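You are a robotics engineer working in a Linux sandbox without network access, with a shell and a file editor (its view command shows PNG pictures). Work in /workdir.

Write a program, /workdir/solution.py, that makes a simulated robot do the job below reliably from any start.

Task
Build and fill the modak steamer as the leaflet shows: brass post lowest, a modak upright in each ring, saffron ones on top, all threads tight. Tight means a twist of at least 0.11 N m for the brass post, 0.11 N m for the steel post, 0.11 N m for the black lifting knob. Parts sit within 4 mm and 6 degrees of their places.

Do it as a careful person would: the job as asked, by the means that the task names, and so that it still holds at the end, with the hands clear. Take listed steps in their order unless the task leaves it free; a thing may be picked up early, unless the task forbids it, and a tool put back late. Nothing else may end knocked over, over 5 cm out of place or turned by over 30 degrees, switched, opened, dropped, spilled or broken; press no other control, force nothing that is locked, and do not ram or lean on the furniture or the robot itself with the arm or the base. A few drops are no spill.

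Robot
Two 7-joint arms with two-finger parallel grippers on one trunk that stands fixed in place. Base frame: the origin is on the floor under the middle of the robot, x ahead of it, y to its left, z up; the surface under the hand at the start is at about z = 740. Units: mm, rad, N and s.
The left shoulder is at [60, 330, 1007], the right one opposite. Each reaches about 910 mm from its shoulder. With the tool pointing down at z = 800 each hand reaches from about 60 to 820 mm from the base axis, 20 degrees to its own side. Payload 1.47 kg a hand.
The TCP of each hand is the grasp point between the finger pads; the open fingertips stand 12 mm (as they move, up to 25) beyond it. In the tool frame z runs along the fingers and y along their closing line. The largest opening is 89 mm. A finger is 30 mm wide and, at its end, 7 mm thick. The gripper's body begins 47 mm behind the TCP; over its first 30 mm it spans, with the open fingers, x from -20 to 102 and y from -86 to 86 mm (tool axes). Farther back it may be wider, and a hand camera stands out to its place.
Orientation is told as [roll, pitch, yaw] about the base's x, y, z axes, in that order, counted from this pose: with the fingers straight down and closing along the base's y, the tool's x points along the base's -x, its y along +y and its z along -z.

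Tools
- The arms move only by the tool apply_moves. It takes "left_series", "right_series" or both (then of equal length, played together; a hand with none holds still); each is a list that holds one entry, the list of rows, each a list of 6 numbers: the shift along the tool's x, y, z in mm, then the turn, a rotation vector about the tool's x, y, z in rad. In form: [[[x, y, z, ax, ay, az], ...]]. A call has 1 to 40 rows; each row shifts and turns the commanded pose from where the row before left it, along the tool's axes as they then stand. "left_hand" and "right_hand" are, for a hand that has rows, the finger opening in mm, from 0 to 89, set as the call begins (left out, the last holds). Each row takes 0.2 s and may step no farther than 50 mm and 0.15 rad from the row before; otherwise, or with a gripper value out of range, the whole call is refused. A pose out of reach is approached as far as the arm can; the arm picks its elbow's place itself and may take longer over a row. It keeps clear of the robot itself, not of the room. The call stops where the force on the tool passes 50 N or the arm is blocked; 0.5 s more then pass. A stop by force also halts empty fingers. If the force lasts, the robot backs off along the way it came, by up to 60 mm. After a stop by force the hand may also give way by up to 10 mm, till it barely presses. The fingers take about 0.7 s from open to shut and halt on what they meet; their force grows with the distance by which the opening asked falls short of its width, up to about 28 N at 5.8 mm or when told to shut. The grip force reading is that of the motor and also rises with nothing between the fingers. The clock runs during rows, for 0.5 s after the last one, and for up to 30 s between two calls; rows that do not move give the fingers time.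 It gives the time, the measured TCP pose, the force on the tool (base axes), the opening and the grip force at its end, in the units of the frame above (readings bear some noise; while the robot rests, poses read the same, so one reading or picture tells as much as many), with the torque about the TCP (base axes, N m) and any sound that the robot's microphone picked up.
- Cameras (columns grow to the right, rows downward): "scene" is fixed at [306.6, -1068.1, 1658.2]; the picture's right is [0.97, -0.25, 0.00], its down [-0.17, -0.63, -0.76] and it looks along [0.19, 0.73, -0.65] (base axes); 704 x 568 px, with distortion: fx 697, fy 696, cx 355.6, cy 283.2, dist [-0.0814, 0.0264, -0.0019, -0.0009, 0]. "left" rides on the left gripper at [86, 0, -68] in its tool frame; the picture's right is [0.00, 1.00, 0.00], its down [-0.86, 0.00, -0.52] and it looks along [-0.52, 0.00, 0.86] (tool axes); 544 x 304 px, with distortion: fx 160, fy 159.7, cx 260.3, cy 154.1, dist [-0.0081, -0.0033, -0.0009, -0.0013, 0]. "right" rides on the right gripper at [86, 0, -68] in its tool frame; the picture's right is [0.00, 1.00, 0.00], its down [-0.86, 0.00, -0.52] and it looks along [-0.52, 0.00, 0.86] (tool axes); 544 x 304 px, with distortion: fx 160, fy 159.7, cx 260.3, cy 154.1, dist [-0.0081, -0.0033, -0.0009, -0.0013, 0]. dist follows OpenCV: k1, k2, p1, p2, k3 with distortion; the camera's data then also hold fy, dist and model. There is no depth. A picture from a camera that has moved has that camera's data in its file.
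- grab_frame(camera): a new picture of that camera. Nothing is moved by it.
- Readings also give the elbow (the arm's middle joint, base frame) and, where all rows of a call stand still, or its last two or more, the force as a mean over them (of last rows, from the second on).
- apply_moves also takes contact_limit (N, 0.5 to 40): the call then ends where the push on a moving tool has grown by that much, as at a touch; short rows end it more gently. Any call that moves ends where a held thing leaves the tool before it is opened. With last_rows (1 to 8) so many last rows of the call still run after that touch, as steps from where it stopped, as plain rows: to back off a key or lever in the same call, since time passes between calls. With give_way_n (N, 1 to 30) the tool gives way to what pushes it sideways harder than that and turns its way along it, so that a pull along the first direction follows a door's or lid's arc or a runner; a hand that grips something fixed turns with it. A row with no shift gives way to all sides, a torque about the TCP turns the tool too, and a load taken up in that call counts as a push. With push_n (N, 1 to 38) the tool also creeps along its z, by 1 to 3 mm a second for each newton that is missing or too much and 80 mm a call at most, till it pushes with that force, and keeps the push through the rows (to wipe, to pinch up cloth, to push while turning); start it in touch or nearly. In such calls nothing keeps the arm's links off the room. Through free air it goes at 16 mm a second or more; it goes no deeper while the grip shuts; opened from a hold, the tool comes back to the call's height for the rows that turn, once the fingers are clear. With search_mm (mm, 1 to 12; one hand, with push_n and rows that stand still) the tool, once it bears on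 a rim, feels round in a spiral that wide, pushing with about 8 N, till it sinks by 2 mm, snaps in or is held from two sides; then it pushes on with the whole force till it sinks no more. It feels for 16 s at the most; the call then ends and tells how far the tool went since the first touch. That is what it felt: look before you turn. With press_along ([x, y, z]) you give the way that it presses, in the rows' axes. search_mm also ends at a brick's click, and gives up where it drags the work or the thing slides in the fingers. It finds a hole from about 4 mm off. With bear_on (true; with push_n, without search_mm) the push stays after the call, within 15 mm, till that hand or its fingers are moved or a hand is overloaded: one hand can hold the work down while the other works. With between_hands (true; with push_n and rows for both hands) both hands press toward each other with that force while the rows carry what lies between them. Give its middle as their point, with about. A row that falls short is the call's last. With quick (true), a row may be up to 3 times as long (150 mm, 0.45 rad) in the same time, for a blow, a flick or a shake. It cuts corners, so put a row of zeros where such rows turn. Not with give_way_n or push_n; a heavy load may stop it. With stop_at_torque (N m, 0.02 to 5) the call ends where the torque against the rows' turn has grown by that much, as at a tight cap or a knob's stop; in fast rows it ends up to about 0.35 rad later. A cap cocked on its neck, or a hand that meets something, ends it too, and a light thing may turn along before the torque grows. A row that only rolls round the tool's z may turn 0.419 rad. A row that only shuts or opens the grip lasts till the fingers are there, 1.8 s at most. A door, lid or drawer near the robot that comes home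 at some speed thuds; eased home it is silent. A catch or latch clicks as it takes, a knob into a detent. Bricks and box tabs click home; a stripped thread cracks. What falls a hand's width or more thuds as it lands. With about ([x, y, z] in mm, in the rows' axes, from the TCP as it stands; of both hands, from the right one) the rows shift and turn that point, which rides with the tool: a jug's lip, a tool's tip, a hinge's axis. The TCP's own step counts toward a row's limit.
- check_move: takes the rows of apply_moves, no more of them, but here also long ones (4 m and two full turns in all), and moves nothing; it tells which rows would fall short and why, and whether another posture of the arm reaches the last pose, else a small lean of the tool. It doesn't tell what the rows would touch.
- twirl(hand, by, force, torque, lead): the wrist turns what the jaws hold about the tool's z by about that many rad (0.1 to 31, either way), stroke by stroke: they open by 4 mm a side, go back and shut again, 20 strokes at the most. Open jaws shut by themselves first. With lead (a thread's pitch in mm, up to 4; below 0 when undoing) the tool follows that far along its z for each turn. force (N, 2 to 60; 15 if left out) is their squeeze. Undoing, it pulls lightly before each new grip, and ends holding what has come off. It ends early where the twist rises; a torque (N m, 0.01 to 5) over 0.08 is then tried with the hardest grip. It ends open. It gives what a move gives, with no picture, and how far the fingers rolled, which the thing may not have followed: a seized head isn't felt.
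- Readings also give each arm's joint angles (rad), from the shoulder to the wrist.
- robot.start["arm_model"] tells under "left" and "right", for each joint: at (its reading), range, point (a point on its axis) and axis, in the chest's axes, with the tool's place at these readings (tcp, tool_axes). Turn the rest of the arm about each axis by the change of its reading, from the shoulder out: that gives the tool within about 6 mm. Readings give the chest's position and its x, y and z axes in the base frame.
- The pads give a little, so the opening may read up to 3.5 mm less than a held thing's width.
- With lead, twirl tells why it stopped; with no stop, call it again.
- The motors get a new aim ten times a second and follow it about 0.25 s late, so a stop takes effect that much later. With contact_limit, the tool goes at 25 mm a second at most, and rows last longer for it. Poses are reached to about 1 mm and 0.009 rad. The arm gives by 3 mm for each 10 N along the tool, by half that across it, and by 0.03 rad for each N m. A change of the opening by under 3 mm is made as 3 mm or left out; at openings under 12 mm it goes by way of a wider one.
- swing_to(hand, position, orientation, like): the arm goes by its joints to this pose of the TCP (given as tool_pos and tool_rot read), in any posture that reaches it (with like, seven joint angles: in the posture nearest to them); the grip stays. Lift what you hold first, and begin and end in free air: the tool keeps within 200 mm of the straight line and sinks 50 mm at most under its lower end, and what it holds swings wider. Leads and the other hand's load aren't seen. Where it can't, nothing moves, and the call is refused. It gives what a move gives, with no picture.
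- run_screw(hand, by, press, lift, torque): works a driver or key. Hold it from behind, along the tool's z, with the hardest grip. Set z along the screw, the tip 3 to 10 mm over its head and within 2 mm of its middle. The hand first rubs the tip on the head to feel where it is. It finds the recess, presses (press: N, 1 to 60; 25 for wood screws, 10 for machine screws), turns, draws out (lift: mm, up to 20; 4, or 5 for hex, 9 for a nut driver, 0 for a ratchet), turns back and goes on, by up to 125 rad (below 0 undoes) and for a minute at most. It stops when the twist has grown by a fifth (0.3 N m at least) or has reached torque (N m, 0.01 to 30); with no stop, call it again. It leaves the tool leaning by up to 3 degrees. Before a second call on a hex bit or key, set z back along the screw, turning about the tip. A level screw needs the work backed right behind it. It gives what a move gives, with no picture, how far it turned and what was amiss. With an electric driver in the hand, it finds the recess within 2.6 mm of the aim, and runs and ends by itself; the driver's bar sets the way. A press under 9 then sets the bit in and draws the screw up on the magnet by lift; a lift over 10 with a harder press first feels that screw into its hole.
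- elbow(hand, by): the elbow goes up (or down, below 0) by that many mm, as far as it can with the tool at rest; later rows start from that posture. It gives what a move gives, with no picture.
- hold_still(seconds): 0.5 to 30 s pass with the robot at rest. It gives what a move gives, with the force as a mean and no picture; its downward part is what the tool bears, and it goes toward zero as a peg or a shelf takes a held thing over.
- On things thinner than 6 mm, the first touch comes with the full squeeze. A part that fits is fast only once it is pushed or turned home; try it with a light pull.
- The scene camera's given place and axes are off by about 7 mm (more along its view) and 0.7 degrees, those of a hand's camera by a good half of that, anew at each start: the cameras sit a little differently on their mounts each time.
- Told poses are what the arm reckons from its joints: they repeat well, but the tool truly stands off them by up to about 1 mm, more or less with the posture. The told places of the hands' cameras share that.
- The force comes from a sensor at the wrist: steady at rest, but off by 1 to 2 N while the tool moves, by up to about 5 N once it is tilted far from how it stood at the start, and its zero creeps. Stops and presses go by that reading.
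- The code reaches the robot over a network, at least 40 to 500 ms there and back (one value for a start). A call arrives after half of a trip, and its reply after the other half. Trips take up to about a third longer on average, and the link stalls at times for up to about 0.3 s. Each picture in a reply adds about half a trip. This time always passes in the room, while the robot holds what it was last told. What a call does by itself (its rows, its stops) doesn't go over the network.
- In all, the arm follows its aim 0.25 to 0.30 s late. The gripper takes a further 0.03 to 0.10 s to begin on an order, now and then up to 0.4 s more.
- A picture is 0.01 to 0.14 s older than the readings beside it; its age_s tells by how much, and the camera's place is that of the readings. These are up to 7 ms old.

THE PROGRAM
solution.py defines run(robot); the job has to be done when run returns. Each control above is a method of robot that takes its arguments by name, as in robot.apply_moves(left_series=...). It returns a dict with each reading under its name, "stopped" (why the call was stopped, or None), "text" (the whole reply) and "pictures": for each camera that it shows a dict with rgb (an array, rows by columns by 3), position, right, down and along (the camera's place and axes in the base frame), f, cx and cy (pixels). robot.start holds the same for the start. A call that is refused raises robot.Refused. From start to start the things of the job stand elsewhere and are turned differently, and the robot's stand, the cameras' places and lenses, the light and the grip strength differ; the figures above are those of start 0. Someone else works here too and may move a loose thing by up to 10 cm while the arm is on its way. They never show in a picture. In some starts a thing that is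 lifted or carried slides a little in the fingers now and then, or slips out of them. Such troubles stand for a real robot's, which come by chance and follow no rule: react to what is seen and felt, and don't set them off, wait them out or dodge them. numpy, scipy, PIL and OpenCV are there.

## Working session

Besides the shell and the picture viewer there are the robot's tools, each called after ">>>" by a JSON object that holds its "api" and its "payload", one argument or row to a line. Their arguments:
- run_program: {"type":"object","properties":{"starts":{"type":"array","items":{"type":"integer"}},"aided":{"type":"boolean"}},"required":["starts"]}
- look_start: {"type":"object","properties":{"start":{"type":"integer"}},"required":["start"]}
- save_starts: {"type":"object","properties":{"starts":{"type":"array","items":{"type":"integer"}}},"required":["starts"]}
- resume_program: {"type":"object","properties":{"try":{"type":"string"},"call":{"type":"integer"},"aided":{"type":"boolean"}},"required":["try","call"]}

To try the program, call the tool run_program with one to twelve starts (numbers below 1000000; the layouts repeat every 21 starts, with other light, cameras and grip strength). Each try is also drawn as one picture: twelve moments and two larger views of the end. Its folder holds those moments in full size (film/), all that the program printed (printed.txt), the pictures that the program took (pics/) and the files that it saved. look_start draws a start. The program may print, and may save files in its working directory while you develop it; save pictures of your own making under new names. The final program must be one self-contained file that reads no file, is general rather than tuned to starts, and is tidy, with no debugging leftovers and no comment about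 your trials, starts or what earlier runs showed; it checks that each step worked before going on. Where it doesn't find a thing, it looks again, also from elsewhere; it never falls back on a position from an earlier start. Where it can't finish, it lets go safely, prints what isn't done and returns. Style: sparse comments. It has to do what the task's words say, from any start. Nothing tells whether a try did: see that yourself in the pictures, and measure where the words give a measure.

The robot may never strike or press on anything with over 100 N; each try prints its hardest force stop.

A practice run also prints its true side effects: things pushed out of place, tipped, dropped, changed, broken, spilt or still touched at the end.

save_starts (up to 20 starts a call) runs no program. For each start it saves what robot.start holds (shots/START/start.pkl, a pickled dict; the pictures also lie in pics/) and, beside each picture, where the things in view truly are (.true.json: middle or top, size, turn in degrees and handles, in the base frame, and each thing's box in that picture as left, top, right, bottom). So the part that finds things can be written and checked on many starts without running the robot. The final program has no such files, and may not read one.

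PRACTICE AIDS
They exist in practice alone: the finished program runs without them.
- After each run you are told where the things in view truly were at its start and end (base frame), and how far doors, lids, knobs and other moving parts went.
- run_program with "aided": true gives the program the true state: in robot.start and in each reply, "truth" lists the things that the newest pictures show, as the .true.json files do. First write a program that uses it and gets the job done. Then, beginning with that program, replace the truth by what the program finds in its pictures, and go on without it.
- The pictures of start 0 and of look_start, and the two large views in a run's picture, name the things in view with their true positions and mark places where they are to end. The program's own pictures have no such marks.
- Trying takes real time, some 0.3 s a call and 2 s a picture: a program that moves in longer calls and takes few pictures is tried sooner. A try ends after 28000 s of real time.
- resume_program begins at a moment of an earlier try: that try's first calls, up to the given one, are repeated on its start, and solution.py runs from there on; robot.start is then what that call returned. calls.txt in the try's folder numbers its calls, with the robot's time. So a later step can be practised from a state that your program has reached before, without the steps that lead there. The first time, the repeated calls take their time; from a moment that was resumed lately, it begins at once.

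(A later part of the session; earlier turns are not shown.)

```bash
cd /workdir && cat runs/027_start*/log.txt | sed 's/3\([0-9]\.[0-9]\/\)/\1/g'
```

```text
A 8.9/2.2S,8.9/2.6,8.9/2.0 8.5/2.5,8.5/3.1,8.5/2.5 8.5/2.8,8.5/2.6,8.5/2.8 8.5/2.9,8.5/2.2,8.5/2.5 8.5/3.0,8.5/2.5,8.5/2.5 8.5/2.5,8.5/2.3,8.5/2.7 8.5/2.6,8.5/2.8,8.5/3.3 8.5/2.8,8.5/2.8,8.5/2.7 8.5/1.9,8.5/2.8,8.5/2.3 8.5/2.7,8.5/2.9,8.5/2.7 8.5/2.6,8.5/3.2,8.5/2.9 8.5/2.4,8.5/2.8,8.5/2.2 
B 8.5/2.9,8.5/2.9 8.5/3.0,8.5/2.4 8.5/2.9,8.5/3.0 8.5/2.7,8.5/2.4 8.5/2.4,8.5/3.0 8.5/2.9,8.5/2.2 8.5/2.3,8.5/2.6 8.5/3.3,8.5/3.2 8.5/3.3,8.5/2.6 8.5/3.2,8.5/2.5 8.5/2.6,8.5/2.8 8.5/3.1,8.5/3.0 
C 8.5/2.7,8.5/2.6,8.5/2.9 8.5/2.5,8.5/3.1,8.5/2.7 8.5/2.4,8.5/2.5,8.5/2.9 8.5/2.6,8.5/2.5,8.5/2.8 8.5/2.7,8.5/2.8,8.5/2.5 8.5/3.2,8.5/2.2,8.5/2.3 8.5/2.4,8.5/3.1,8.5/2.4 8.5/3.0,8.5/2.8,8.5/2.4 8.5/3.0,8.5/2.4,8.5/2.3 8.5/3.3,8.5/2.7,8.5/2.9 8.5/2.4,8.5/2.5,8.5/2.6 8.5/2.5,8.5/3.2,8.5/2.9 
A 8.5/1.1,8.5/1.2,8.5/0.8 8.5/2.0,8.5/2.0,8.5/1.9 8.2/2.6,8.2/3.1,8.2/2.8 8.5/1.6,8.5/1.1,8.5/1.3 8.2/2.1,8.2/2.2,8.2/1.7 8.5/1.1,8.5/0.6,8.5/1.1 8.2/1.6,8.2/1.8,8.2/1.7 8.5/0.7,8.5/0.5,8.5/0.5 8.2/1.8,8.2/1.9,8.2/1.8 8.5/0.9,8.2/0.2,8.2/0.9 8.2/1.8,8.2/1.8,8.2/1.4 8.5/1.0,8.5/0.3,8.5/0.6 
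B 8.2/2.1,8.2/1.6 8.5/1.3,8.5/0.9 8.2/1.4,8.2/1.4 8.5/1.2,8.5/0.7 8.2/1.5,8.2/1.9 8.5/1.0,8.5/0.9 8.2/2.0,8.2/1.4 8.5/0.8,8.5/1.1 8.2/2.1,8.2/1.6 8.5/1.2,8.5/1.0 8.2/1.4,8.2/1.9 8.5/0.7,8.5/0.8 
C 8.2/1.4,8.2/1.4,8.2/1.4 8.5/0.9,8.5/1.2,8.5/0.5 8.2/1.9,8.2/1.7,8.2/1.5 8.5/1.1,8.5/1.5,8.2/1.8 8.2/1.1,8.2/1.7,8.2/1.6 8.2/1.0,8.2/1.0,8.2/1.4 8.2/1.4,8.2/1.7,8.2/1.7 8.2/1.0,8.2/1.1,8.2/1.0 8.2/1.2,8.2/1.6,8.2/1.2 8.2/1.0,8.2/0.3,8.2/0.6 8.2/1.5,8.2/1.8,8.2/1.3 8.5/1.1,8.5/0.7,8.5/0.8 
A 8.2/1.9,8.2/2.4,8.2/1.9 8.5/0.8,8.5/1.1,8.5/1.0 8.2/1.9,8.2/1.4,8.2/2.3 8.5/1.0,8.5/0.5,8.5/1.0 8.2/1.8,8.2/1.7,8.2/1.6 8.2/0.6,8.2/0.4,8.2/1.0 8.2/1.3,8.2/1.7,8.2/2.0 8.2/1.2,8.2/0.6,8.2/1.0 8.2/1.2,8.2/1.9,8.2/1.9 8.2/1.0,8.2/1.2,8.2/0.9 8.2/2.1,8.2/1.8,8.2/1.9 8.2/1.5,8.2/1.5,8.2/1.1 
B 8.2/1.2,8.2/1.7 8.2/1.2,8.2/1.2 8.2/1.5,8.2/2.1 8.2/0.6,8.2/1.1 8.2/1.6,8.2/2.0 8.2/1.7,8.2/0.9 8.2/1.6,8.2/1.5 8.2/1.1,8.2/0.7 8.2/1.7,8.2/1.4 8.2/1.1,8.2/1.1 8.2/2.2,8.2/1.6 8.2/0.6,8.2/0.9 
C 8.2/1.4,8.2/2.0,8.2/1.6 8.2/1.3,8.2/0.8,8.2/1.3 8.2/2.3,8.2/1.7,8.2/1.7 8.2/0.8,8.2/1.1,8.2/0.7 8.2/1.6,8.2/1.5,8.2/1.6 8.2/0.6,8.2/1.1,8.2/1.3 8.2/1.1,8.2/1.9,8.2/1.3 8.5/0.9,8.5/1.0,8.5/1.1 8.2/1.9,8.2/1.5,8.2/2.0 8.2/0.7,8.2/0.9,8.2/0.8 8.2/1.8,8.2/1.7,8.2/1.5 8.2/1.4,8.2/1.2,8.2/1.5 
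A 7.3/15.6,8.3/1.9,8.3/1.1S 8.3/1.2,8.3/1.6,8.3/1.7 8.3/2.1,8.3/1.5,8.3/2.0 8.1/2.2,8.1/1.5,8.1/1.4 9.7/0.1S,8.1/2.0,8.1/2.4 8.3/0.6,8.3/1.1,8.3/0.6 8.1/1.6,8.1/0.6,8.1/0.9 8.3/0.2,8.3/0.9,8.3/1.0 8.1/0.9,8.1/1.4,8.1/1.0 8.3/1.1,8.3/0.3,8.3/0.7 8.1/0.5,8.1/1.4,8.1/2.0 8.3/0.8,8.3/1.0,8.3/0.6 
B 8.1/0.6,8.1/1.2 8.3/1.1,8.3/0.9 8.1/1.0,8.1/1.2 8.3/1.0,8.3/1.0 8.1/0.7,8.1/1.3 8.3/0.8,8.3/1.3 8.1/1.2,8.1/1.2 8.3/0.7,8.3/1.4 8.1/1.4,8.1/1.4 8.3/0.9,8.3/0.8 8.1/1.3,8.1/1.2 8.3/0.8,8.3/0.9 
C 8.1/1.3,8.1/1.0,8.1/1.1 8.3/0.7,8.3/0.8,8.3/1.0 8.1/1.3,8.1/1.3,8.1/0.9 8.3/1.0,8.3/1.0,8.3/0.8 8.1/1.4,8.1/1.1,8.1/1.2 8.3/0.9,8.3/1.1,8.3/0.9 8.1/1.0,8.1/0.4,8.1/1.5 8.3/0.7,8.3/1.1,8.3/1.2 8.1/1.0,8.1/0.4,8.1/1.3 8.3/0.5,8.3/1.3,8.3/0.7 8.1/1.0,8.1/1.3,8.1/1.4 8.3/0.9,8.3/0.9,8.3/0.9 
A 8.3/1.9,8.3/1.7,8.3/2.2 8.3/2.0,8.3/2.4,8.3/1.9 8.3/2.0,8.3/2.3,8.3/2.0 8.1/2.2,8.3/2.1,8.1/2.6 8.1/1.7,8.1/2.1,8.1/1.6 8.1/2.3,8.1/1.7,8.1/2.1 6.7/18.2,8.3/1.3,8.3/1.0S 8.1/1.3,8.1/1.7,8.1/1.7 8.1/1.7,8.1/1.9,8.1/1.7 9.7/0.0S,8.1/1.7,8.1/2.2 6.7/17.1,8.3/1.2,8.3/1.6S 8.1/1.0,8.1/1.9,8.1/1.6 
B 8.3/0.2S,8.3/0.3 8.1/1.6,8.1/2.1 8.1/1.3,8.1/1.6 8.1/0.8S,8.3/1.3 8.1/2.2,8.1/1.2 8.1/1.0S,8.3/1.0 8.1/1.3,8.1/1.7 8.3/1.0S,8.3/0.8 8.1/1.7,8.1/1.3 9.7/0.0S,8.1/2.2 8.3/0.9,8.3/1.2 8.1/1.8,8.1/1.5 
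C 8.3/0.7S,8.3/1.2,8.3/0.7 8.1/1.5,8.1/1.8,8.1/1.2 8.1/1.8,8.1/1.6,8.1/1.9 8.3/0.7,8.3/0.5,8.3/0.6 8.1/1.7,8.1/1.6,8.1/1.7 8.3/0.8,8.3/0.6,8.3/0.8 8.1/1.3,8.1/1.0,8.1/1.5 8.3/0.4,8.3/0.5,8.3/1.1 8.1/0.9,8.1/0.6,8.1/1.1 8.3/0.7,8.3/1.1,8.3/0.6 8.1/0.9,8.1/1.2,8.1/1.0 8.3/1.1,8.3/0.9,8.3/0.9 
A 8.9/1.6,8.9/2.6,8.9/2.5 8.9/1.9,8.9/2.4,8.9/2.7 8.9/1.9,8.9/2.2,8.9/2.0 8.9/2.3,8.9/2.0,8.9/1.6 8.9/1.6,8.9/1.7,8.9/2.0 8.9/2.0,8.9/2.0,8.9/2.7 8.9/2.2,8.9/2.0,8.9/2.2 8.9/1.9,8.9/2.1,8.9/1.9 8.9/2.1,8.9/2.0,8.9/1.9 8.9/2.5,8.9/2.4,8.9/1.9 8.9/2.3,8.9/2.2,8.9/2.0 8.9/2.5,8.9/2.8,8.9/1.7 
B 8.9/2.6,8.9/1.8 8.9/2.5,8.9/1.6 8.9/1.8,8.9/2.3 8.9/2.0,8.9/2.2 8.9/1.9,8.9/2.1 8.9/1.8,8.9/2.3 8.9/2.3,8.9/2.0 8.9/2.4,8.9/1.9 8.9/1.7,8.9/1.8 8.9/1.8,8.9/1.7 8.9/2.1,8.9/2.2 8.9/1.7,8.9/2.2 
C 8.9/2.0,8.9/1.8,8.9/2.3 8.9/2.2,8.9/2.3,8.9/1.6 8.9/2.1,8.9/1.8,8.9/1.7 8.9/2.1,8.9/2.0,8.9/1.4 8.9/1.7,8.9/1.7,8.9/2.0 8.9/2.2,8.9/1.9,8.9/2.2 8.9/2.2,8.9/1.7,8.9/2.2 8.9/2.4,8.9/2.8,8.9/2.3 8.9/1.9,8.9/1.9,8.9/1.8 8.9/1.6,8.9/1.8,8.9/2.4 8.9/1.6,8.9/1.7,8.9/1.9 8.9/2.2,8.9/2.5,8.9/1.8 
```

```bash
cd /workdir && cat build.sh && wc -l src/* && cat src/a_geometry.py src/b_vision.py
```

```text
#!/bin/bash
cd /workdir && cat src/*.py "$@" > solution.py && python3 -m py_compile solution.py
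  105 src/a_geometry.py
  110 src/b_vision.py
  241 src/b_world.py
   72 src/b_xholds.py
  309 src/c_arm.py
  179 src/d_scene.py
   77 src/d_screw.py
  326 src/e_job.py
 1419 total
"""Builds and fills the modak steamer. Lengths are in mm, headings and tilts in degrees."""
import itertools
import math
from contextlib import suppress
from dataclasses import dataclass, replace
from functools import cache, cached_property

import cv2
import numpy as np
from scipy import ndimage
from scipy.optimize import least_squares, minimize
from scipy.spatial.transform import Rotation

TABLE = 740.0
UP = np.array([0.0, 0.0, 1.0])
DOWN = np.diag([-1.0, 1.0, -1.0])
CAMERA = np.array([86.0, 0.0, -68.0])


class Trouble(Exception):
    """A step did not work out."""


class Stuck(Trouble):
    """A step did not work out, and trying again would not help."""


# ---------------------------------------------------------------- geometry

def unit(v):
    return np.asarray(v, float) / np.linalg.norm(v)


def toward(degrees):
    return np.array([math.cos(math.radians(degrees)), math.sin(math.radians(degrees)), 0.0])


def heading_of(v):
    return math.degrees(math.atan2(v[1], v[0]))


def wrapped(degrees, period=360.0):
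    return (degrees + period / 2) % period - period / 2


def apart(a, b):
    return math.hypot(a[0] - b[0], a[1] - b[1])


def at_height(p, z):
    return np.array([p[0], p[1], z], float)


def turn(vector):
    return cv2.Rodrigues(np.asarray(vector, float))[0]


def turn_vector(R):
    return cv2.Rodrigues(np.ascontiguousarray(R))[0].ravel()


def about(axis, degrees):
    return turn(np.asarray(axis, float) * math.radians(degrees))


def attitude(yaw, pitch=0.0, roll=0.0):
    """Tool axes; the camera is on the side opposite to yaw, and pitch swings the fingers to that side."""
    return about(UP, yaw) @ about([0, 1, 0], pitch) @ about([1, 0, 0], roll) @ DOWN


def pose(p, R=np.eye(3)):
    T = np.eye(4)
    T[:3, :3], T[:3, 3] = R, p
    return T


def shifted(T, by):
    return pose(T[:3, 3] + by, T[:3, :3])


def placed(T, points):
    return np.asarray(points, float) @ T[:3, :3].T + T[:3, 3]


def swung(T, pivot, R):
    """A pose turned about a point."""
    return pose(pivot + R @ (T[:3, 3] - pivot), R @ T[:3, :3])


def spins(T, step=10):
    return [T @ pose([0, 0, 0], about(UP, a)) for a in range(0, 360, step)]


def between(A, B, step=40.0, winding=0):
    """Poses from A to B: the tool's z swings the short way while the tool spins about it."""
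    normal = np.cross(A[:3, 2], B[:3, 2])
    size = np.linalg.norm(normal)
    swing = normal / max(size, 1e-9) * math.atan2(size, A[:3, 2] @ B[:3, 2])
    rest = (turn(swing) @ A[:3, :3]).T @ B[:3, :3]
    spin = math.atan2(rest[1, 0], rest[0, 0]) + 2 * math.pi * winding
    shift = B[:3, 3] - A[:3, 3]
    n = max(1, math.ceil(max(np.linalg.norm(shift) / step, (np.linalg.norm(swing) + abs(spin)) / 0.145)))
    return [pose(A[:3, 3] + f * shift, turn(f * swing) @ A[:3, :3] @ turn(f * spin * UP))
            for f in np.arange(1, n + 1) / n]


# ---------------------------------------------------------------- pictures

class Picture:
    """A hand camera's picture; its geometry follows the arm's latest estimate of the camera's mount."""

    def __init__(self, data, arm):
        self.rgb, self.arm, self.tool, self.load = data["rgb"], arm, arm.tool, arm.load
        self.opening = float(arm.read("grip_width"))
        self.told = pose(data["position"], np.array([data["right"], data["down"], data["along"]]).T)
        self.focus, self.centre = np.array([data["f"], data["fy"]]), np.array([data["cx"], data["cy"]])
        self.dist = np.array(data["dist"], float)

    @property
    def frame(self):
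        return self.told @ self.arm.mount

    def project(self, points, frame=None):
        frame = self.frame if frame is None else frame
        q = (np.asarray(points, float) - frame[:3, 3]) @ frame[:3, :3]
        x, y = (q[..., i] / np.maximum(q[..., 2], 0.3 * np.linalg.norm(q, axis=-1)) for i in (0, 1))
        k1, k2, p1, p2, k3 = self.dist
        r2 = x * x + y * y
        s = 1 + r2 * (k1 + r2 * (k2 + r2 * k3))
        return np.stack([x * s + 2 * p1 * x * y + p2 * (r2 + 2 * x * x),
                         y * s + 2 * p2 * x * y + p1 * (r2 + 2 * y * y)], -1) * self.focus + self.centre

    def on_plane(self, pixels, plane):
        """Where the pixels' rays meet the xy plane of a pose, in that pose's axes."""
        flat = cv2.undistortPoints(((pixels - self.centre) / self.focus).reshape(-1, 1, 2), np.eye(3), self.dist)
        frame = np.linalg.inv(plane) @ self.frame
        rays = np.c_[flat.reshape(-1, 2), np.ones(len(flat))] @ frame[:3, :3].T
        return (frame[:3, 3] - rays * frame[2, 3] / rays[:, 2:])[:, :2]

    def sample(self, image, points):
        return cv2.remap(image, self.project(points).astype(np.float32), None, cv2.INTER_LINEAR)

    def outline(self, parts, grow=0):
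        mask = np.zeros(self.rgb.shape[:2], np.uint8)
        for points in parts:
            cv2.fillConvexPoly(mask, cv2.convexHull(np.rint(self.project(points)).astype(np.int32)), 1)
        return cv2.dilate(mask, np.ones((2 * grow + 1, 2 * grow + 1))) > 0

    @cached_property
    def unblocked(self):
        """The pixels that the gripper and its load leave free."""
        fingers = finger_points(self.opening)
        parts = [fingers[side * fingers[:, 1] > 0] for side in (-1, 1)] + ([] if self.load is None else [self.load])
        mask = self.outline([placed(self.tool, points) for points in parts], 10)
        mask[245:] = True
        return ~mask

    @cached_property
    def cover(self):
        """From 0 on the green-blue table, even in shadow or glare, to 1 on anything else."""
        r, g, b = cv2.split(cv2.GaussianBlur(self.rgb.astype(np.float32), (0, 0), 0.6))
        tint = (0.75 * g + 0.25 * b - r) / (g + r + 12)
        usual = np.median(tint[tint > 0.1]) if (tint > 0.1).any() else 0.2
        local = cv2.morphologyEx(cv2.GaussianBlur(tint, (0, 0), 2), cv2.MORPH_CLOSE, np.ones((45, 45)))
        local = np.clip(cv2.GaussianBlur(local, (0, 0), 5), 0.45 * usual, usual)
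        black = (0.27 - g / np.median(g[tint >= min(usual, tint.max())])) / 0.12
        return np.clip(np.maximum((0.75 - tint / local) / 0.6, black), 0, 1).astype(np.float32)


CELL = 2.0
GRID = np.stack(np.meshgrid(np.arange(150, 1150, CELL), np.arange(-850, 950, CELL), indexing="ij"), -1)


def cell_of(points):
    return np.clip(np.rint((np.asarray(points)[..., :2] - GRID[0, 0]) / CELL), 0,
                   np.array(GRID.shape[:2]) - 1).astype(int)


def disc(radius):
    size = 2 * round(radius / CELL) + 1
    return cv2.getStructuringElement(cv2.MORPH_ELLIPSE, (size, size))


class Chart:
    """The table from above, each place taken from the picture that sees it most steeply."""

    def __init__(self, pictures, hidden=()):
        points = np.dstack([GRID, np.full(GRID.shape[:2], TABLE + 12)])
        slope = np.full(GRID.shape[:2], 1.0)
        layers = np.zeros((*GRID.shape[:2], 4), np.float32)
        for picture in pictures:
            eye = picture.frame[:3, 3]
            reach = eye[2] - TABLE - 12
            (i0, j0), (i1, j1) = cell_of(eye - reach), cell_of(eye + reach)
            part = np.s_[i0:i1 + 1, j0:j1 + 1]
            free = (picture.unblocked & ~picture.outline(hidden, 3)).astype(np.float32)
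            steep = np.linalg.norm(GRID[part] - eye[:2], axis=2) / reach
            better = (picture.sample(free, points[part]) > 0.99) & (steep < slope[part])
            slope[part][better] = steep[better]
            layers[part][better] = picture.sample(np.dstack([picture.rgb, picture.cover]), points[part])[better]
        self.seen, self.rgb, self.cover = slope < 1.0, layers[..., :3], layers[..., 3]


class Ground:
    """Heights over the table, widened by 2, 5, 10 and 50 mm."""

    def __init__(self, heights):
        self.heights = heights
        self.maps = {by: cv2.dilate(heights, disc(by)) for by in (2, 5, 10)}
        self.maps[50] = cv2.dilate(self.maps[10], np.ones((33, 33)))

    def above(self, points, widened):
        i, j = cell_of(points).T
        return (points[:, 2] - self.maps[widened][i, j]).min() - TABLE
```

```bash
cd /workdir && cat src/b_world.py src/b_xholds.py
```

```text
# ---------------------------------------------------------------- parts

# Each solid is a list of convex pieces, each a list of (radius, height) turned about the z axis.
POST = [[(11, 0), (11, 60)], [(2.5, 60), (2.5, 72)]]
KNOB = [[(11, 0), (11, 15)], [(9, 15), (9, 43)], [(9, 43), (15, 48), (15, 63), (11, 67)]]
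MODAK = [[(15.5, 0), (18, 5), (18.8, 12), (17.2, 19), (13, 26), (6.5, 34)], [(6.5, 34), (2.5, 41), (2.3, 43)]]
PLATE = [[(76, 0), (78, 15)]]
BASE = [[(80, 0), (83, 24)], [(15, 0), (15, 32)], [(2.5, 32), (2.5, 46)]]
SOLIDS = {"brass post": POST, "steel post": POST, "knob": KNOB, "white modak": MODAK, "saffron modak": MODAK,
          "plate": PLATE, "base": BASE}
RODS = ("brass post", "steel post", "knob")
FLOOR = 1.6
BOSS = TABLE + 32
STOREY = 60 + FLOOR
RINGS = np.array([50 * toward(a) for a in range(0, 360, 90)])
HOLES = np.array([r * toward(a) for a in range(45, 360, 90) for r in (28, 42, 56, 68)]
                 + [ring + 11 * toward(a) for ring in RINGS for a in range(0, 360, 60)]) + FLOOR * UP


def surface(solid, T, around=32):
    circle = np.array([toward(a) for a in np.arange(around) * 360 / around])
    return [placed(T, np.vstack([r * circle + z * UP for r, z in piece])) for piece in solid]


@dataclass(eq=False)
class Thing:
    """A loose thing; if it lies on its side, heading is where its top points."""
    kind: str
    at: np.ndarray
    heading: float = 0.0
    lying: bool = False
    level: float = TABLE

    @property
    def solid(self):
        return SOLIDS.get(self.kind, MODAK)

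    @property
    def radius(self):
        return 38 if self.lying and self.kind in RODS else max(r for piece in self.solid for r, _ in piece) + 2

    @property
    def frame(self):
        """The pose of the middle of its foot, with z along its axis."""
        if not self.lying:
            return pose(at_height(self.at, self.level), about(UP, self.heading))
        rise, middle, height = ((0, 36, 11) if self.solid is POST else (5, 34, 14) if self.solid is KNOB
                                else (-31, 13, 19.5))
        R = about(UP, self.heading) @ about([0, 1, 0], 90 - rise)
        return pose(at_height(self.at, self.level + height) - middle * R[:, 2], R)

    @property
    def parts(self):
        return surface(self.solid, self.frame)


def hull_cells(points):
    return cv2.convexHull(cell_of(points)[:, ::-1].astype(np.int32).copy())


def raise_to(heights, points):
    patch = np.zeros(heights.shape, np.uint8)
    cv2.fillConvexPoly(patch, hull_cells(points), 1)
    np.maximum(heights, np.float32(points[:, 2].max() - TABLE), out=heights, where=patch > 0)


# ---------------------------------------------------------------- finding things

def things_in(chart):
    """The things that a chart shows whole, and the cells of all else that is not bare table."""
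    gaps, _ = ndimage.label(chart.seen & (chart.cover < 0.5))
    sizes = np.bincount(gaps.ravel(), minlength=2)
    sizes[0] = 0
    bare = gaps == sizes.argmax()
    mask = ndimage.binary_opening(chart.seen & ~bare, np.ones((2, 2)))
    light = np.median(chart.rgb[bare], axis=0) if bare.any() else np.ones(3)
    red, blue = chart.rgb[..., 0], chart.rgb[..., 2]
    yellow, black = red - blue > 0.35 * (red + blue) + 4, chart.rgb.max(axis=2) < 0.38 * light[1]
    depth = cv2.distanceTransform(mask.astype(np.uint8), cv2.DIST_L2, cv2.DIST_MASK_PRECISE) * CELL
    peaks = np.argwhere((depth > 17) & (depth == cv2.dilate(depth, disc(14))))
    things = []
    for i, j in sorted(peaks, key=lambda cell: -depth[tuple(cell)]):
        r = depth[i, j]
        if not mask[i, j] or 25 < r < 68 or r > 96:
            continue
        n = int(r / CELL) + 8
        part = np.s_[max(i - n, 0):i + n + 1, max(j - n, 0):j + n + 1]
        away = np.linalg.norm(GRID[part] - GRID[i, j], axis=2)
        inside, ring = away < r + 5, (away > r + 5) & (away < r + 10)
        if chart.seen[part][inside].mean() < (0.94 if r < 60 else 1) or mask[part][ring].mean() > 0.27:
            continue
        own = inside & mask[part]
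        if r > 60:
            kind = "base" if math.sqrt(own.sum() / math.pi) * CELL > 80.3 else "plate"
        elif black[part][away < r - 3].mean() < 0.3:
            kind = "saffron modak" if yellow[part][own].mean() > 0.4 else "white modak"
        else:
            continue
        things.append(Thing(kind, GRID[part][own].mean(axis=0)))
        mask[part][inside] = False
    blobs, _ = ndimage.label(mask, np.ones((3, 3)))
    border = cv2.dilate((~chart.seen).astype(np.uint8), np.ones((3, 3))) > 0
    for label, part in enumerate(ndimage.find_objects(blobs), 1):
        own = blobs[part] == label
        points, cut = GRID[part][own], border[part][own].sum() * CELL
        area = len(points) * CELL ** 2
        spread, axes = np.linalg.eigh(np.cov(points.T, bias=True))
        width, length = np.sqrt(12 * spread.clip(0))
        if area > 4000 or cut and not (cut < 32 and 54 < length < 80 and 16 < width < 32):
            continue
        mask[part][own] = False
        if area < 220 or depth[part][own].max() < 5:
            continue
        kind = ("other" if area > 2600 or length > 95 else "brass post" if yellow[part][own].mean() > 0.4
                else "knob" if black[part][own].sum() * CELL ** 2 > 260 else "steel post")
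        things.append(Thing(kind, points.mean(axis=0), heading_of(axes[:, 1]), length > 45 and kind in RODS))
    return things, mask


def fit_outline(picture, thing, hidden):
    """The thing moved to where its outline agrees best with the picture, and the share that still disagrees."""
    pixels = picture.project(np.vstack(thing.parts))
    low = np.clip(pixels.min(axis=0) - 14, 0, np.array(picture.rgb.shape[1::-1]) - 2).astype(int)
    high = np.clip(pixels.max(axis=0) + 14, low + 2, picture.rgb.shape[1::-1]).astype(int)
    box = np.s_[low[1]:high[1], low[0]:high[0]]
    cover, free = picture.cover[box], (picture.unblocked & ~picture.outline(hidden, 3))[box]

    def varied(x):
        return Thing(thing.kind, thing.at + 2 * x[:2], thing.heading + 4 * x[2:].sum(), thing.lying)

    def drawn(x):
        fine = np.zeros(4 * np.array(cover.shape), np.uint8)
        for points in varied(x).parts:
            corners = np.rint(16 * (4 * (picture.project(points) - low) + 1.5)).astype(np.int32)
            cv2.fillConvexPoly(fine, cv2.convexHull(corners), 255, shift=4)
        coarse = cv2.resize(fine, cover.shape[::-1], interpolation=cv2.INTER_AREA)
        return cv2.GaussianBlur(coarse.astype(np.float32) / 255, (0, 0), 0.8)

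    x = np.zeros(3 if thing.lying else 2)
    for size in (1.0, 0.4):
        simplex = np.vstack([x, x + size * np.eye(len(x))])
        x = minimize(lambda x: ((drawn(x) - cover)[free] ** 2).sum(), x, method="Nelder-Mead",
                     options={"initial_simplex": simplex, "xatol": 0.02, "fatol": 0.05}).x
    shape = drawn(x)
    near = free & (cv2.dilate(shape, np.ones((11, 11))) > 0.5)
    shown = shape[free].sum()
    return varied(x), ((shape - cover)[near] ** 2).sum() / shown if shown > 0.5 * shape.sum() else 1.0


def find_pleats(picture, foot, within):
    """How far an upright modak stands from the foot point, by its twelve pleats; None if it shows none."""
    heights, angles = np.linspace(16, 37, 12), np.arange(0, 360, 3)
    radii = np.interp(heights, (14, 21, 28, 36, 43), (18.8, 17.2, 13, 6.5, 2.5))
    circle = np.array([toward(a) for a in angles])
    skin = foot + radii[:, None, None] * circle + heights[:, None, None] * UP
    normals = circle - np.gradient(radii, heights)[:, None, None] * UP
    facing = normals @ unit(picture.frame[:3, 3] - foot - 25 * UP) / np.linalg.norm(normals, axis=2)
    weights, wave = np.clip(facing - 0.2, 0, 0.4), np.exp(12j * np.radians(angles))
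    grey = np.log(picture.rgb.astype(np.float32).mean(axis=2) + 10)

    def smooth(values, size):
        return ndimage.uniform_filter1d(values, size, mode="wrap")

    def clarity(offset):
        seen = picture.sample(grey, skin + [*offset, 0])
        ripple = seen - smooth(seen, 10)
        ripple /= np.sqrt(smooth(ripple ** 2, 10) + 0.02 ** 2)
        return np.abs(smooth((weights * ripple).sum(axis=0) * wave, 30)).sum() / weights.sum()

    best = max(itertools.product(np.arange(-within, within + 1, 1.5), repeat=2), key=clarity)
    best = max((np.add(best, step) for step in itertools.product(np.arange(-1, 1.1, 0.25), repeat=2)), key=clarity)
    return best if clarity(best) > 0.3 else None


def dark_spots(picture):
    grey = np.log(picture.rgb[..., 0].astype(np.float32) + 12)
    dip = cv2.GaussianBlur(grey, (0, 0), 2.4) - cv2.GaussianBlur(grey, (0, 0), 1.0)
    soft = cv2.GaussianBlur(grey, (0, 0), 1.3)
    xx, yy, xy = (cv2.Sobel(soft, -1, *order) for order in ((2, 0), (0, 2), (1, 1)))
    hollow = (xx + yy) / 2 - np.hypot((xx - yy) / 2, xy)
    v, u = np.nonzero(((hollow == ndimage.maximum_filter(hollow, 5)) & (hollow > 0.035))[2:-2, 2:-2])
    u, v = u + 2, v + 2

    def peak(before, after):
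        return np.clip((after - before) / np.maximum(2 * (2 * dip[v, u] - after - before), 1e-6), -1, 1)

    return np.c_[u + peak(dip[v, u - 1], dip[v, u + 1]), v + peak(dip[v - 1, u], dip[v + 1, u])]


def nudged(T, x):
    """A pose shifted by x[:3] and turned by x[3:] hundredths of a radian, in its own axes."""
    return T @ pose(x[:3], turn(np.asarray(x[3:6]) / 100))


def find_plate(picture, guesses, yaws, within, free=range(6)):
    """A plate's pose from its holes, near one of the guessed poses, with the holes that were matched and their pixels."""
    spots, best = dark_spots(picture), (0, None)
    if len(spots) < 8:
        return None
    bins = int(2 * within / 1.2) + 2
    for guess in guesses:
        flat = picture.on_plane(spots, shifted(guess, FLOOR * guess[:3, 2]))
        flat = flat[np.linalg.norm(flat, axis=1) < 70 + within]
        for yaw in yaws:
            votes = (flat[:, None] - (HOLES @ about(UP, yaw).T)[:, :2]).reshape(-1, 2)
            i, j = ((votes[np.abs(votes).max(axis=1) < within] + within) / 1.2).astype(int).T
            tally = np.bincount(i * bins + j, minlength=bins * bins).reshape(bins, bins)
            tally = tally[1:, 1:] + tally[:-1, 1:] + tally[1:, :-1] + tally[:-1, :-1]
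            if tally.max() > best[0]:
                offset = (np.array(np.unravel_index(tally.argmax(), tally.shape)) + 1) * 1.2 - within
                best = tally.max(), guess @ pose([*offset, 0], about(UP, yaw))
    T, axes = best[1], np.eye(6)[list(free)]
    for tolerance in (3.0, 2.0, 1.2, 1.0) if best[0] >= 7 else ():
        gaps = np.linalg.norm(picture.project(placed(T, HOLES))[:, None] - spots, axis=2)
        hit = gaps.min(axis=1) < tolerance
        if hit.sum() < 9:
            break
        holes, pixels = HOLES[hit], spots[gaps.argmin(axis=1)[hit]]
        T = nudged(T, least_squares(lambda x: (picture.project(placed(nudged(T, x @ axes), holes)) - pixels).ravel(),
                                    np.zeros(len(axes)), loss="soft_l1", f_scale=0.3).x @ axes)
    else:
        return (T, holes, pixels) if best[0] >= 7 else None
    return None


def solve_mount(sightings, plate):
    """The camera's offset from its told place, from views of one level plate; also the mean miss in pixels."""
    def misses(x):
        T = nudged(plate, [x[6], x[7], x[8], 0, 0, x[9]])
        return np.concatenate([(picture.project(placed(T, holes), nudged(picture.told, x)) - pixels).ravel()
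                               for picture, holes, pixels in sightings] + [x[:3] / 20, x[3:6] / 2, 6 * x[8:9]])

    fit = least_squares(misses, np.zeros(10), loss="soft_l1", f_scale=0.5)
    return nudged(np.eye(4), fit.x), np.abs(fit.fun).mean()


def still_there(picture, thing):
    """Whether something fills the thing's outline; a shiny rod mirrors the table in much of it."""
    inside = picture.outline(thing.parts) & picture.unblocked
    return inside.sum() < 80 or picture.cover[inside].mean() > (0.27 if thing.kind in RODS else 0.72)


# ---------------------------------------------------------------- ways to hold things

@dataclass(eq=False)
class Hold:
    """The tool's pose in a thing's frame, the thing's width there, and the room the fingers leave when open."""
    thing: Thing
    grip: np.ndarray
    width: float
    room: float
    rough: bool = False

    @property
    def soft(self):
        return self.thing.solid is MODAK

    @property
    def opening(self):
        return min(89.0, self.width + self.room)

    @property
    def parting(self):
        return self.width + 7.5 if self.soft and not self.thing.lying else self.opening

    @property
    def load(self):
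        """Points all through the thing, in the tool's axes."""
        pieces = surface(self.thing.solid, np.linalg.inv(self.grip))
        return np.vstack([f * p + (1 - f) * p.mean(axis=0) for p in pieces for f in np.linspace(0, 1, 6)])


def pinch(point, low, yaw, pitch, width):
    """The tool pose whose pads are centred on a point while their lowest corner is at the height low."""
    t, h, tip = math.radians(abs(pitch)), point[2] - low, fingertip(width)
    middle = (min(h / max(math.tan(t), 1e-6), 30 / math.cos(t) - h * math.tan(t)) - h * math.tan(t)) / 2
    ahead = (15 * math.cos(t) - tip * math.sin(t) - middle) * np.sign(pitch)
    return pose(at_height(point, low + 15 * math.sin(t) + tip * math.cos(t)) - ahead * toward(yaw), attitude(yaw, pitch))


def holds(thing, most=50):
    """The ways to hold a thing with the tool tilted by no more than most, the best first."""
    F, heading, level = thing.frame, thing.heading, thing.level

    def hold(T, width, room, rough=False):
        return Hold(thing, np.linalg.inv(F) @ T, width, room, rough)

    if thing.solid is PLATE:
        for pitch, roll, spoke, side in sorted(
                itertools.product((0, 9, -9, 18, -18, 27), (0, 7, 14), (45, 30, 60), (90, -90)),
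                key=lambda c: abs(c[0]) + 1.3 * c[1] + abs(c[2] - 45) / 3):
            rim = placed(F, 76.7 * toward(spoke) + 12 * UP)
            T = pinch(rim, level + 6, heading + spoke + side, pitch, 3)
            yield hold(swung(T, rim, about(toward(heading + spoke + 90), roll)), 3.2, 17)
        return
    pitches = [p for p in (0, 8, 15, -8, 22, -15, 29, -22, 36, -29, 42, -36, 48, -42) if abs(p) <= most]
    if not thing.lying:
        z, low, width = (12, 4.8, 38) if thing.solid is MODAK else (45, 28, 22) if thing.solid is POST else (56, 40, 30)
        for pitch in pitches:
            yield hold(pinch(F[:3, 3] + z * UP, level + low, heading, pitch, width), width, 15)
        return
    z, width, length = (12, 38, 0) if thing.solid is MODAK else (37, 22, 72) if thing.solid is POST else (55, 30, 67)
    for pitch, side in itertools.product(pitches, (0, 180)):
        yield hold(pinch(placed(F, z * UP), level + 2.5, heading + side, pitch, width), width, 17)
    if thing.kind not in RODS:
        return
    for pitch, side in itertools.product(pitches, (90, -90)):
        yield hold(pinch(placed(F, length / 2 * UP), level + 2.5, heading + side, pitch, length), length, 22)
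    # Taken askew, a rod turns as the fingers shut: good enough to lay it down somewhere better.
    for skew, pitch, side in itertools.product((15, -15, 30, -30), pitches, (0, 180)):
        T = pinch(placed(F, (z - 2) * UP), level + 2.5, heading + side + skew, pitch, width)
        yield hold(T, width, 15 + 0.7 * abs(skew), rough=True)
```

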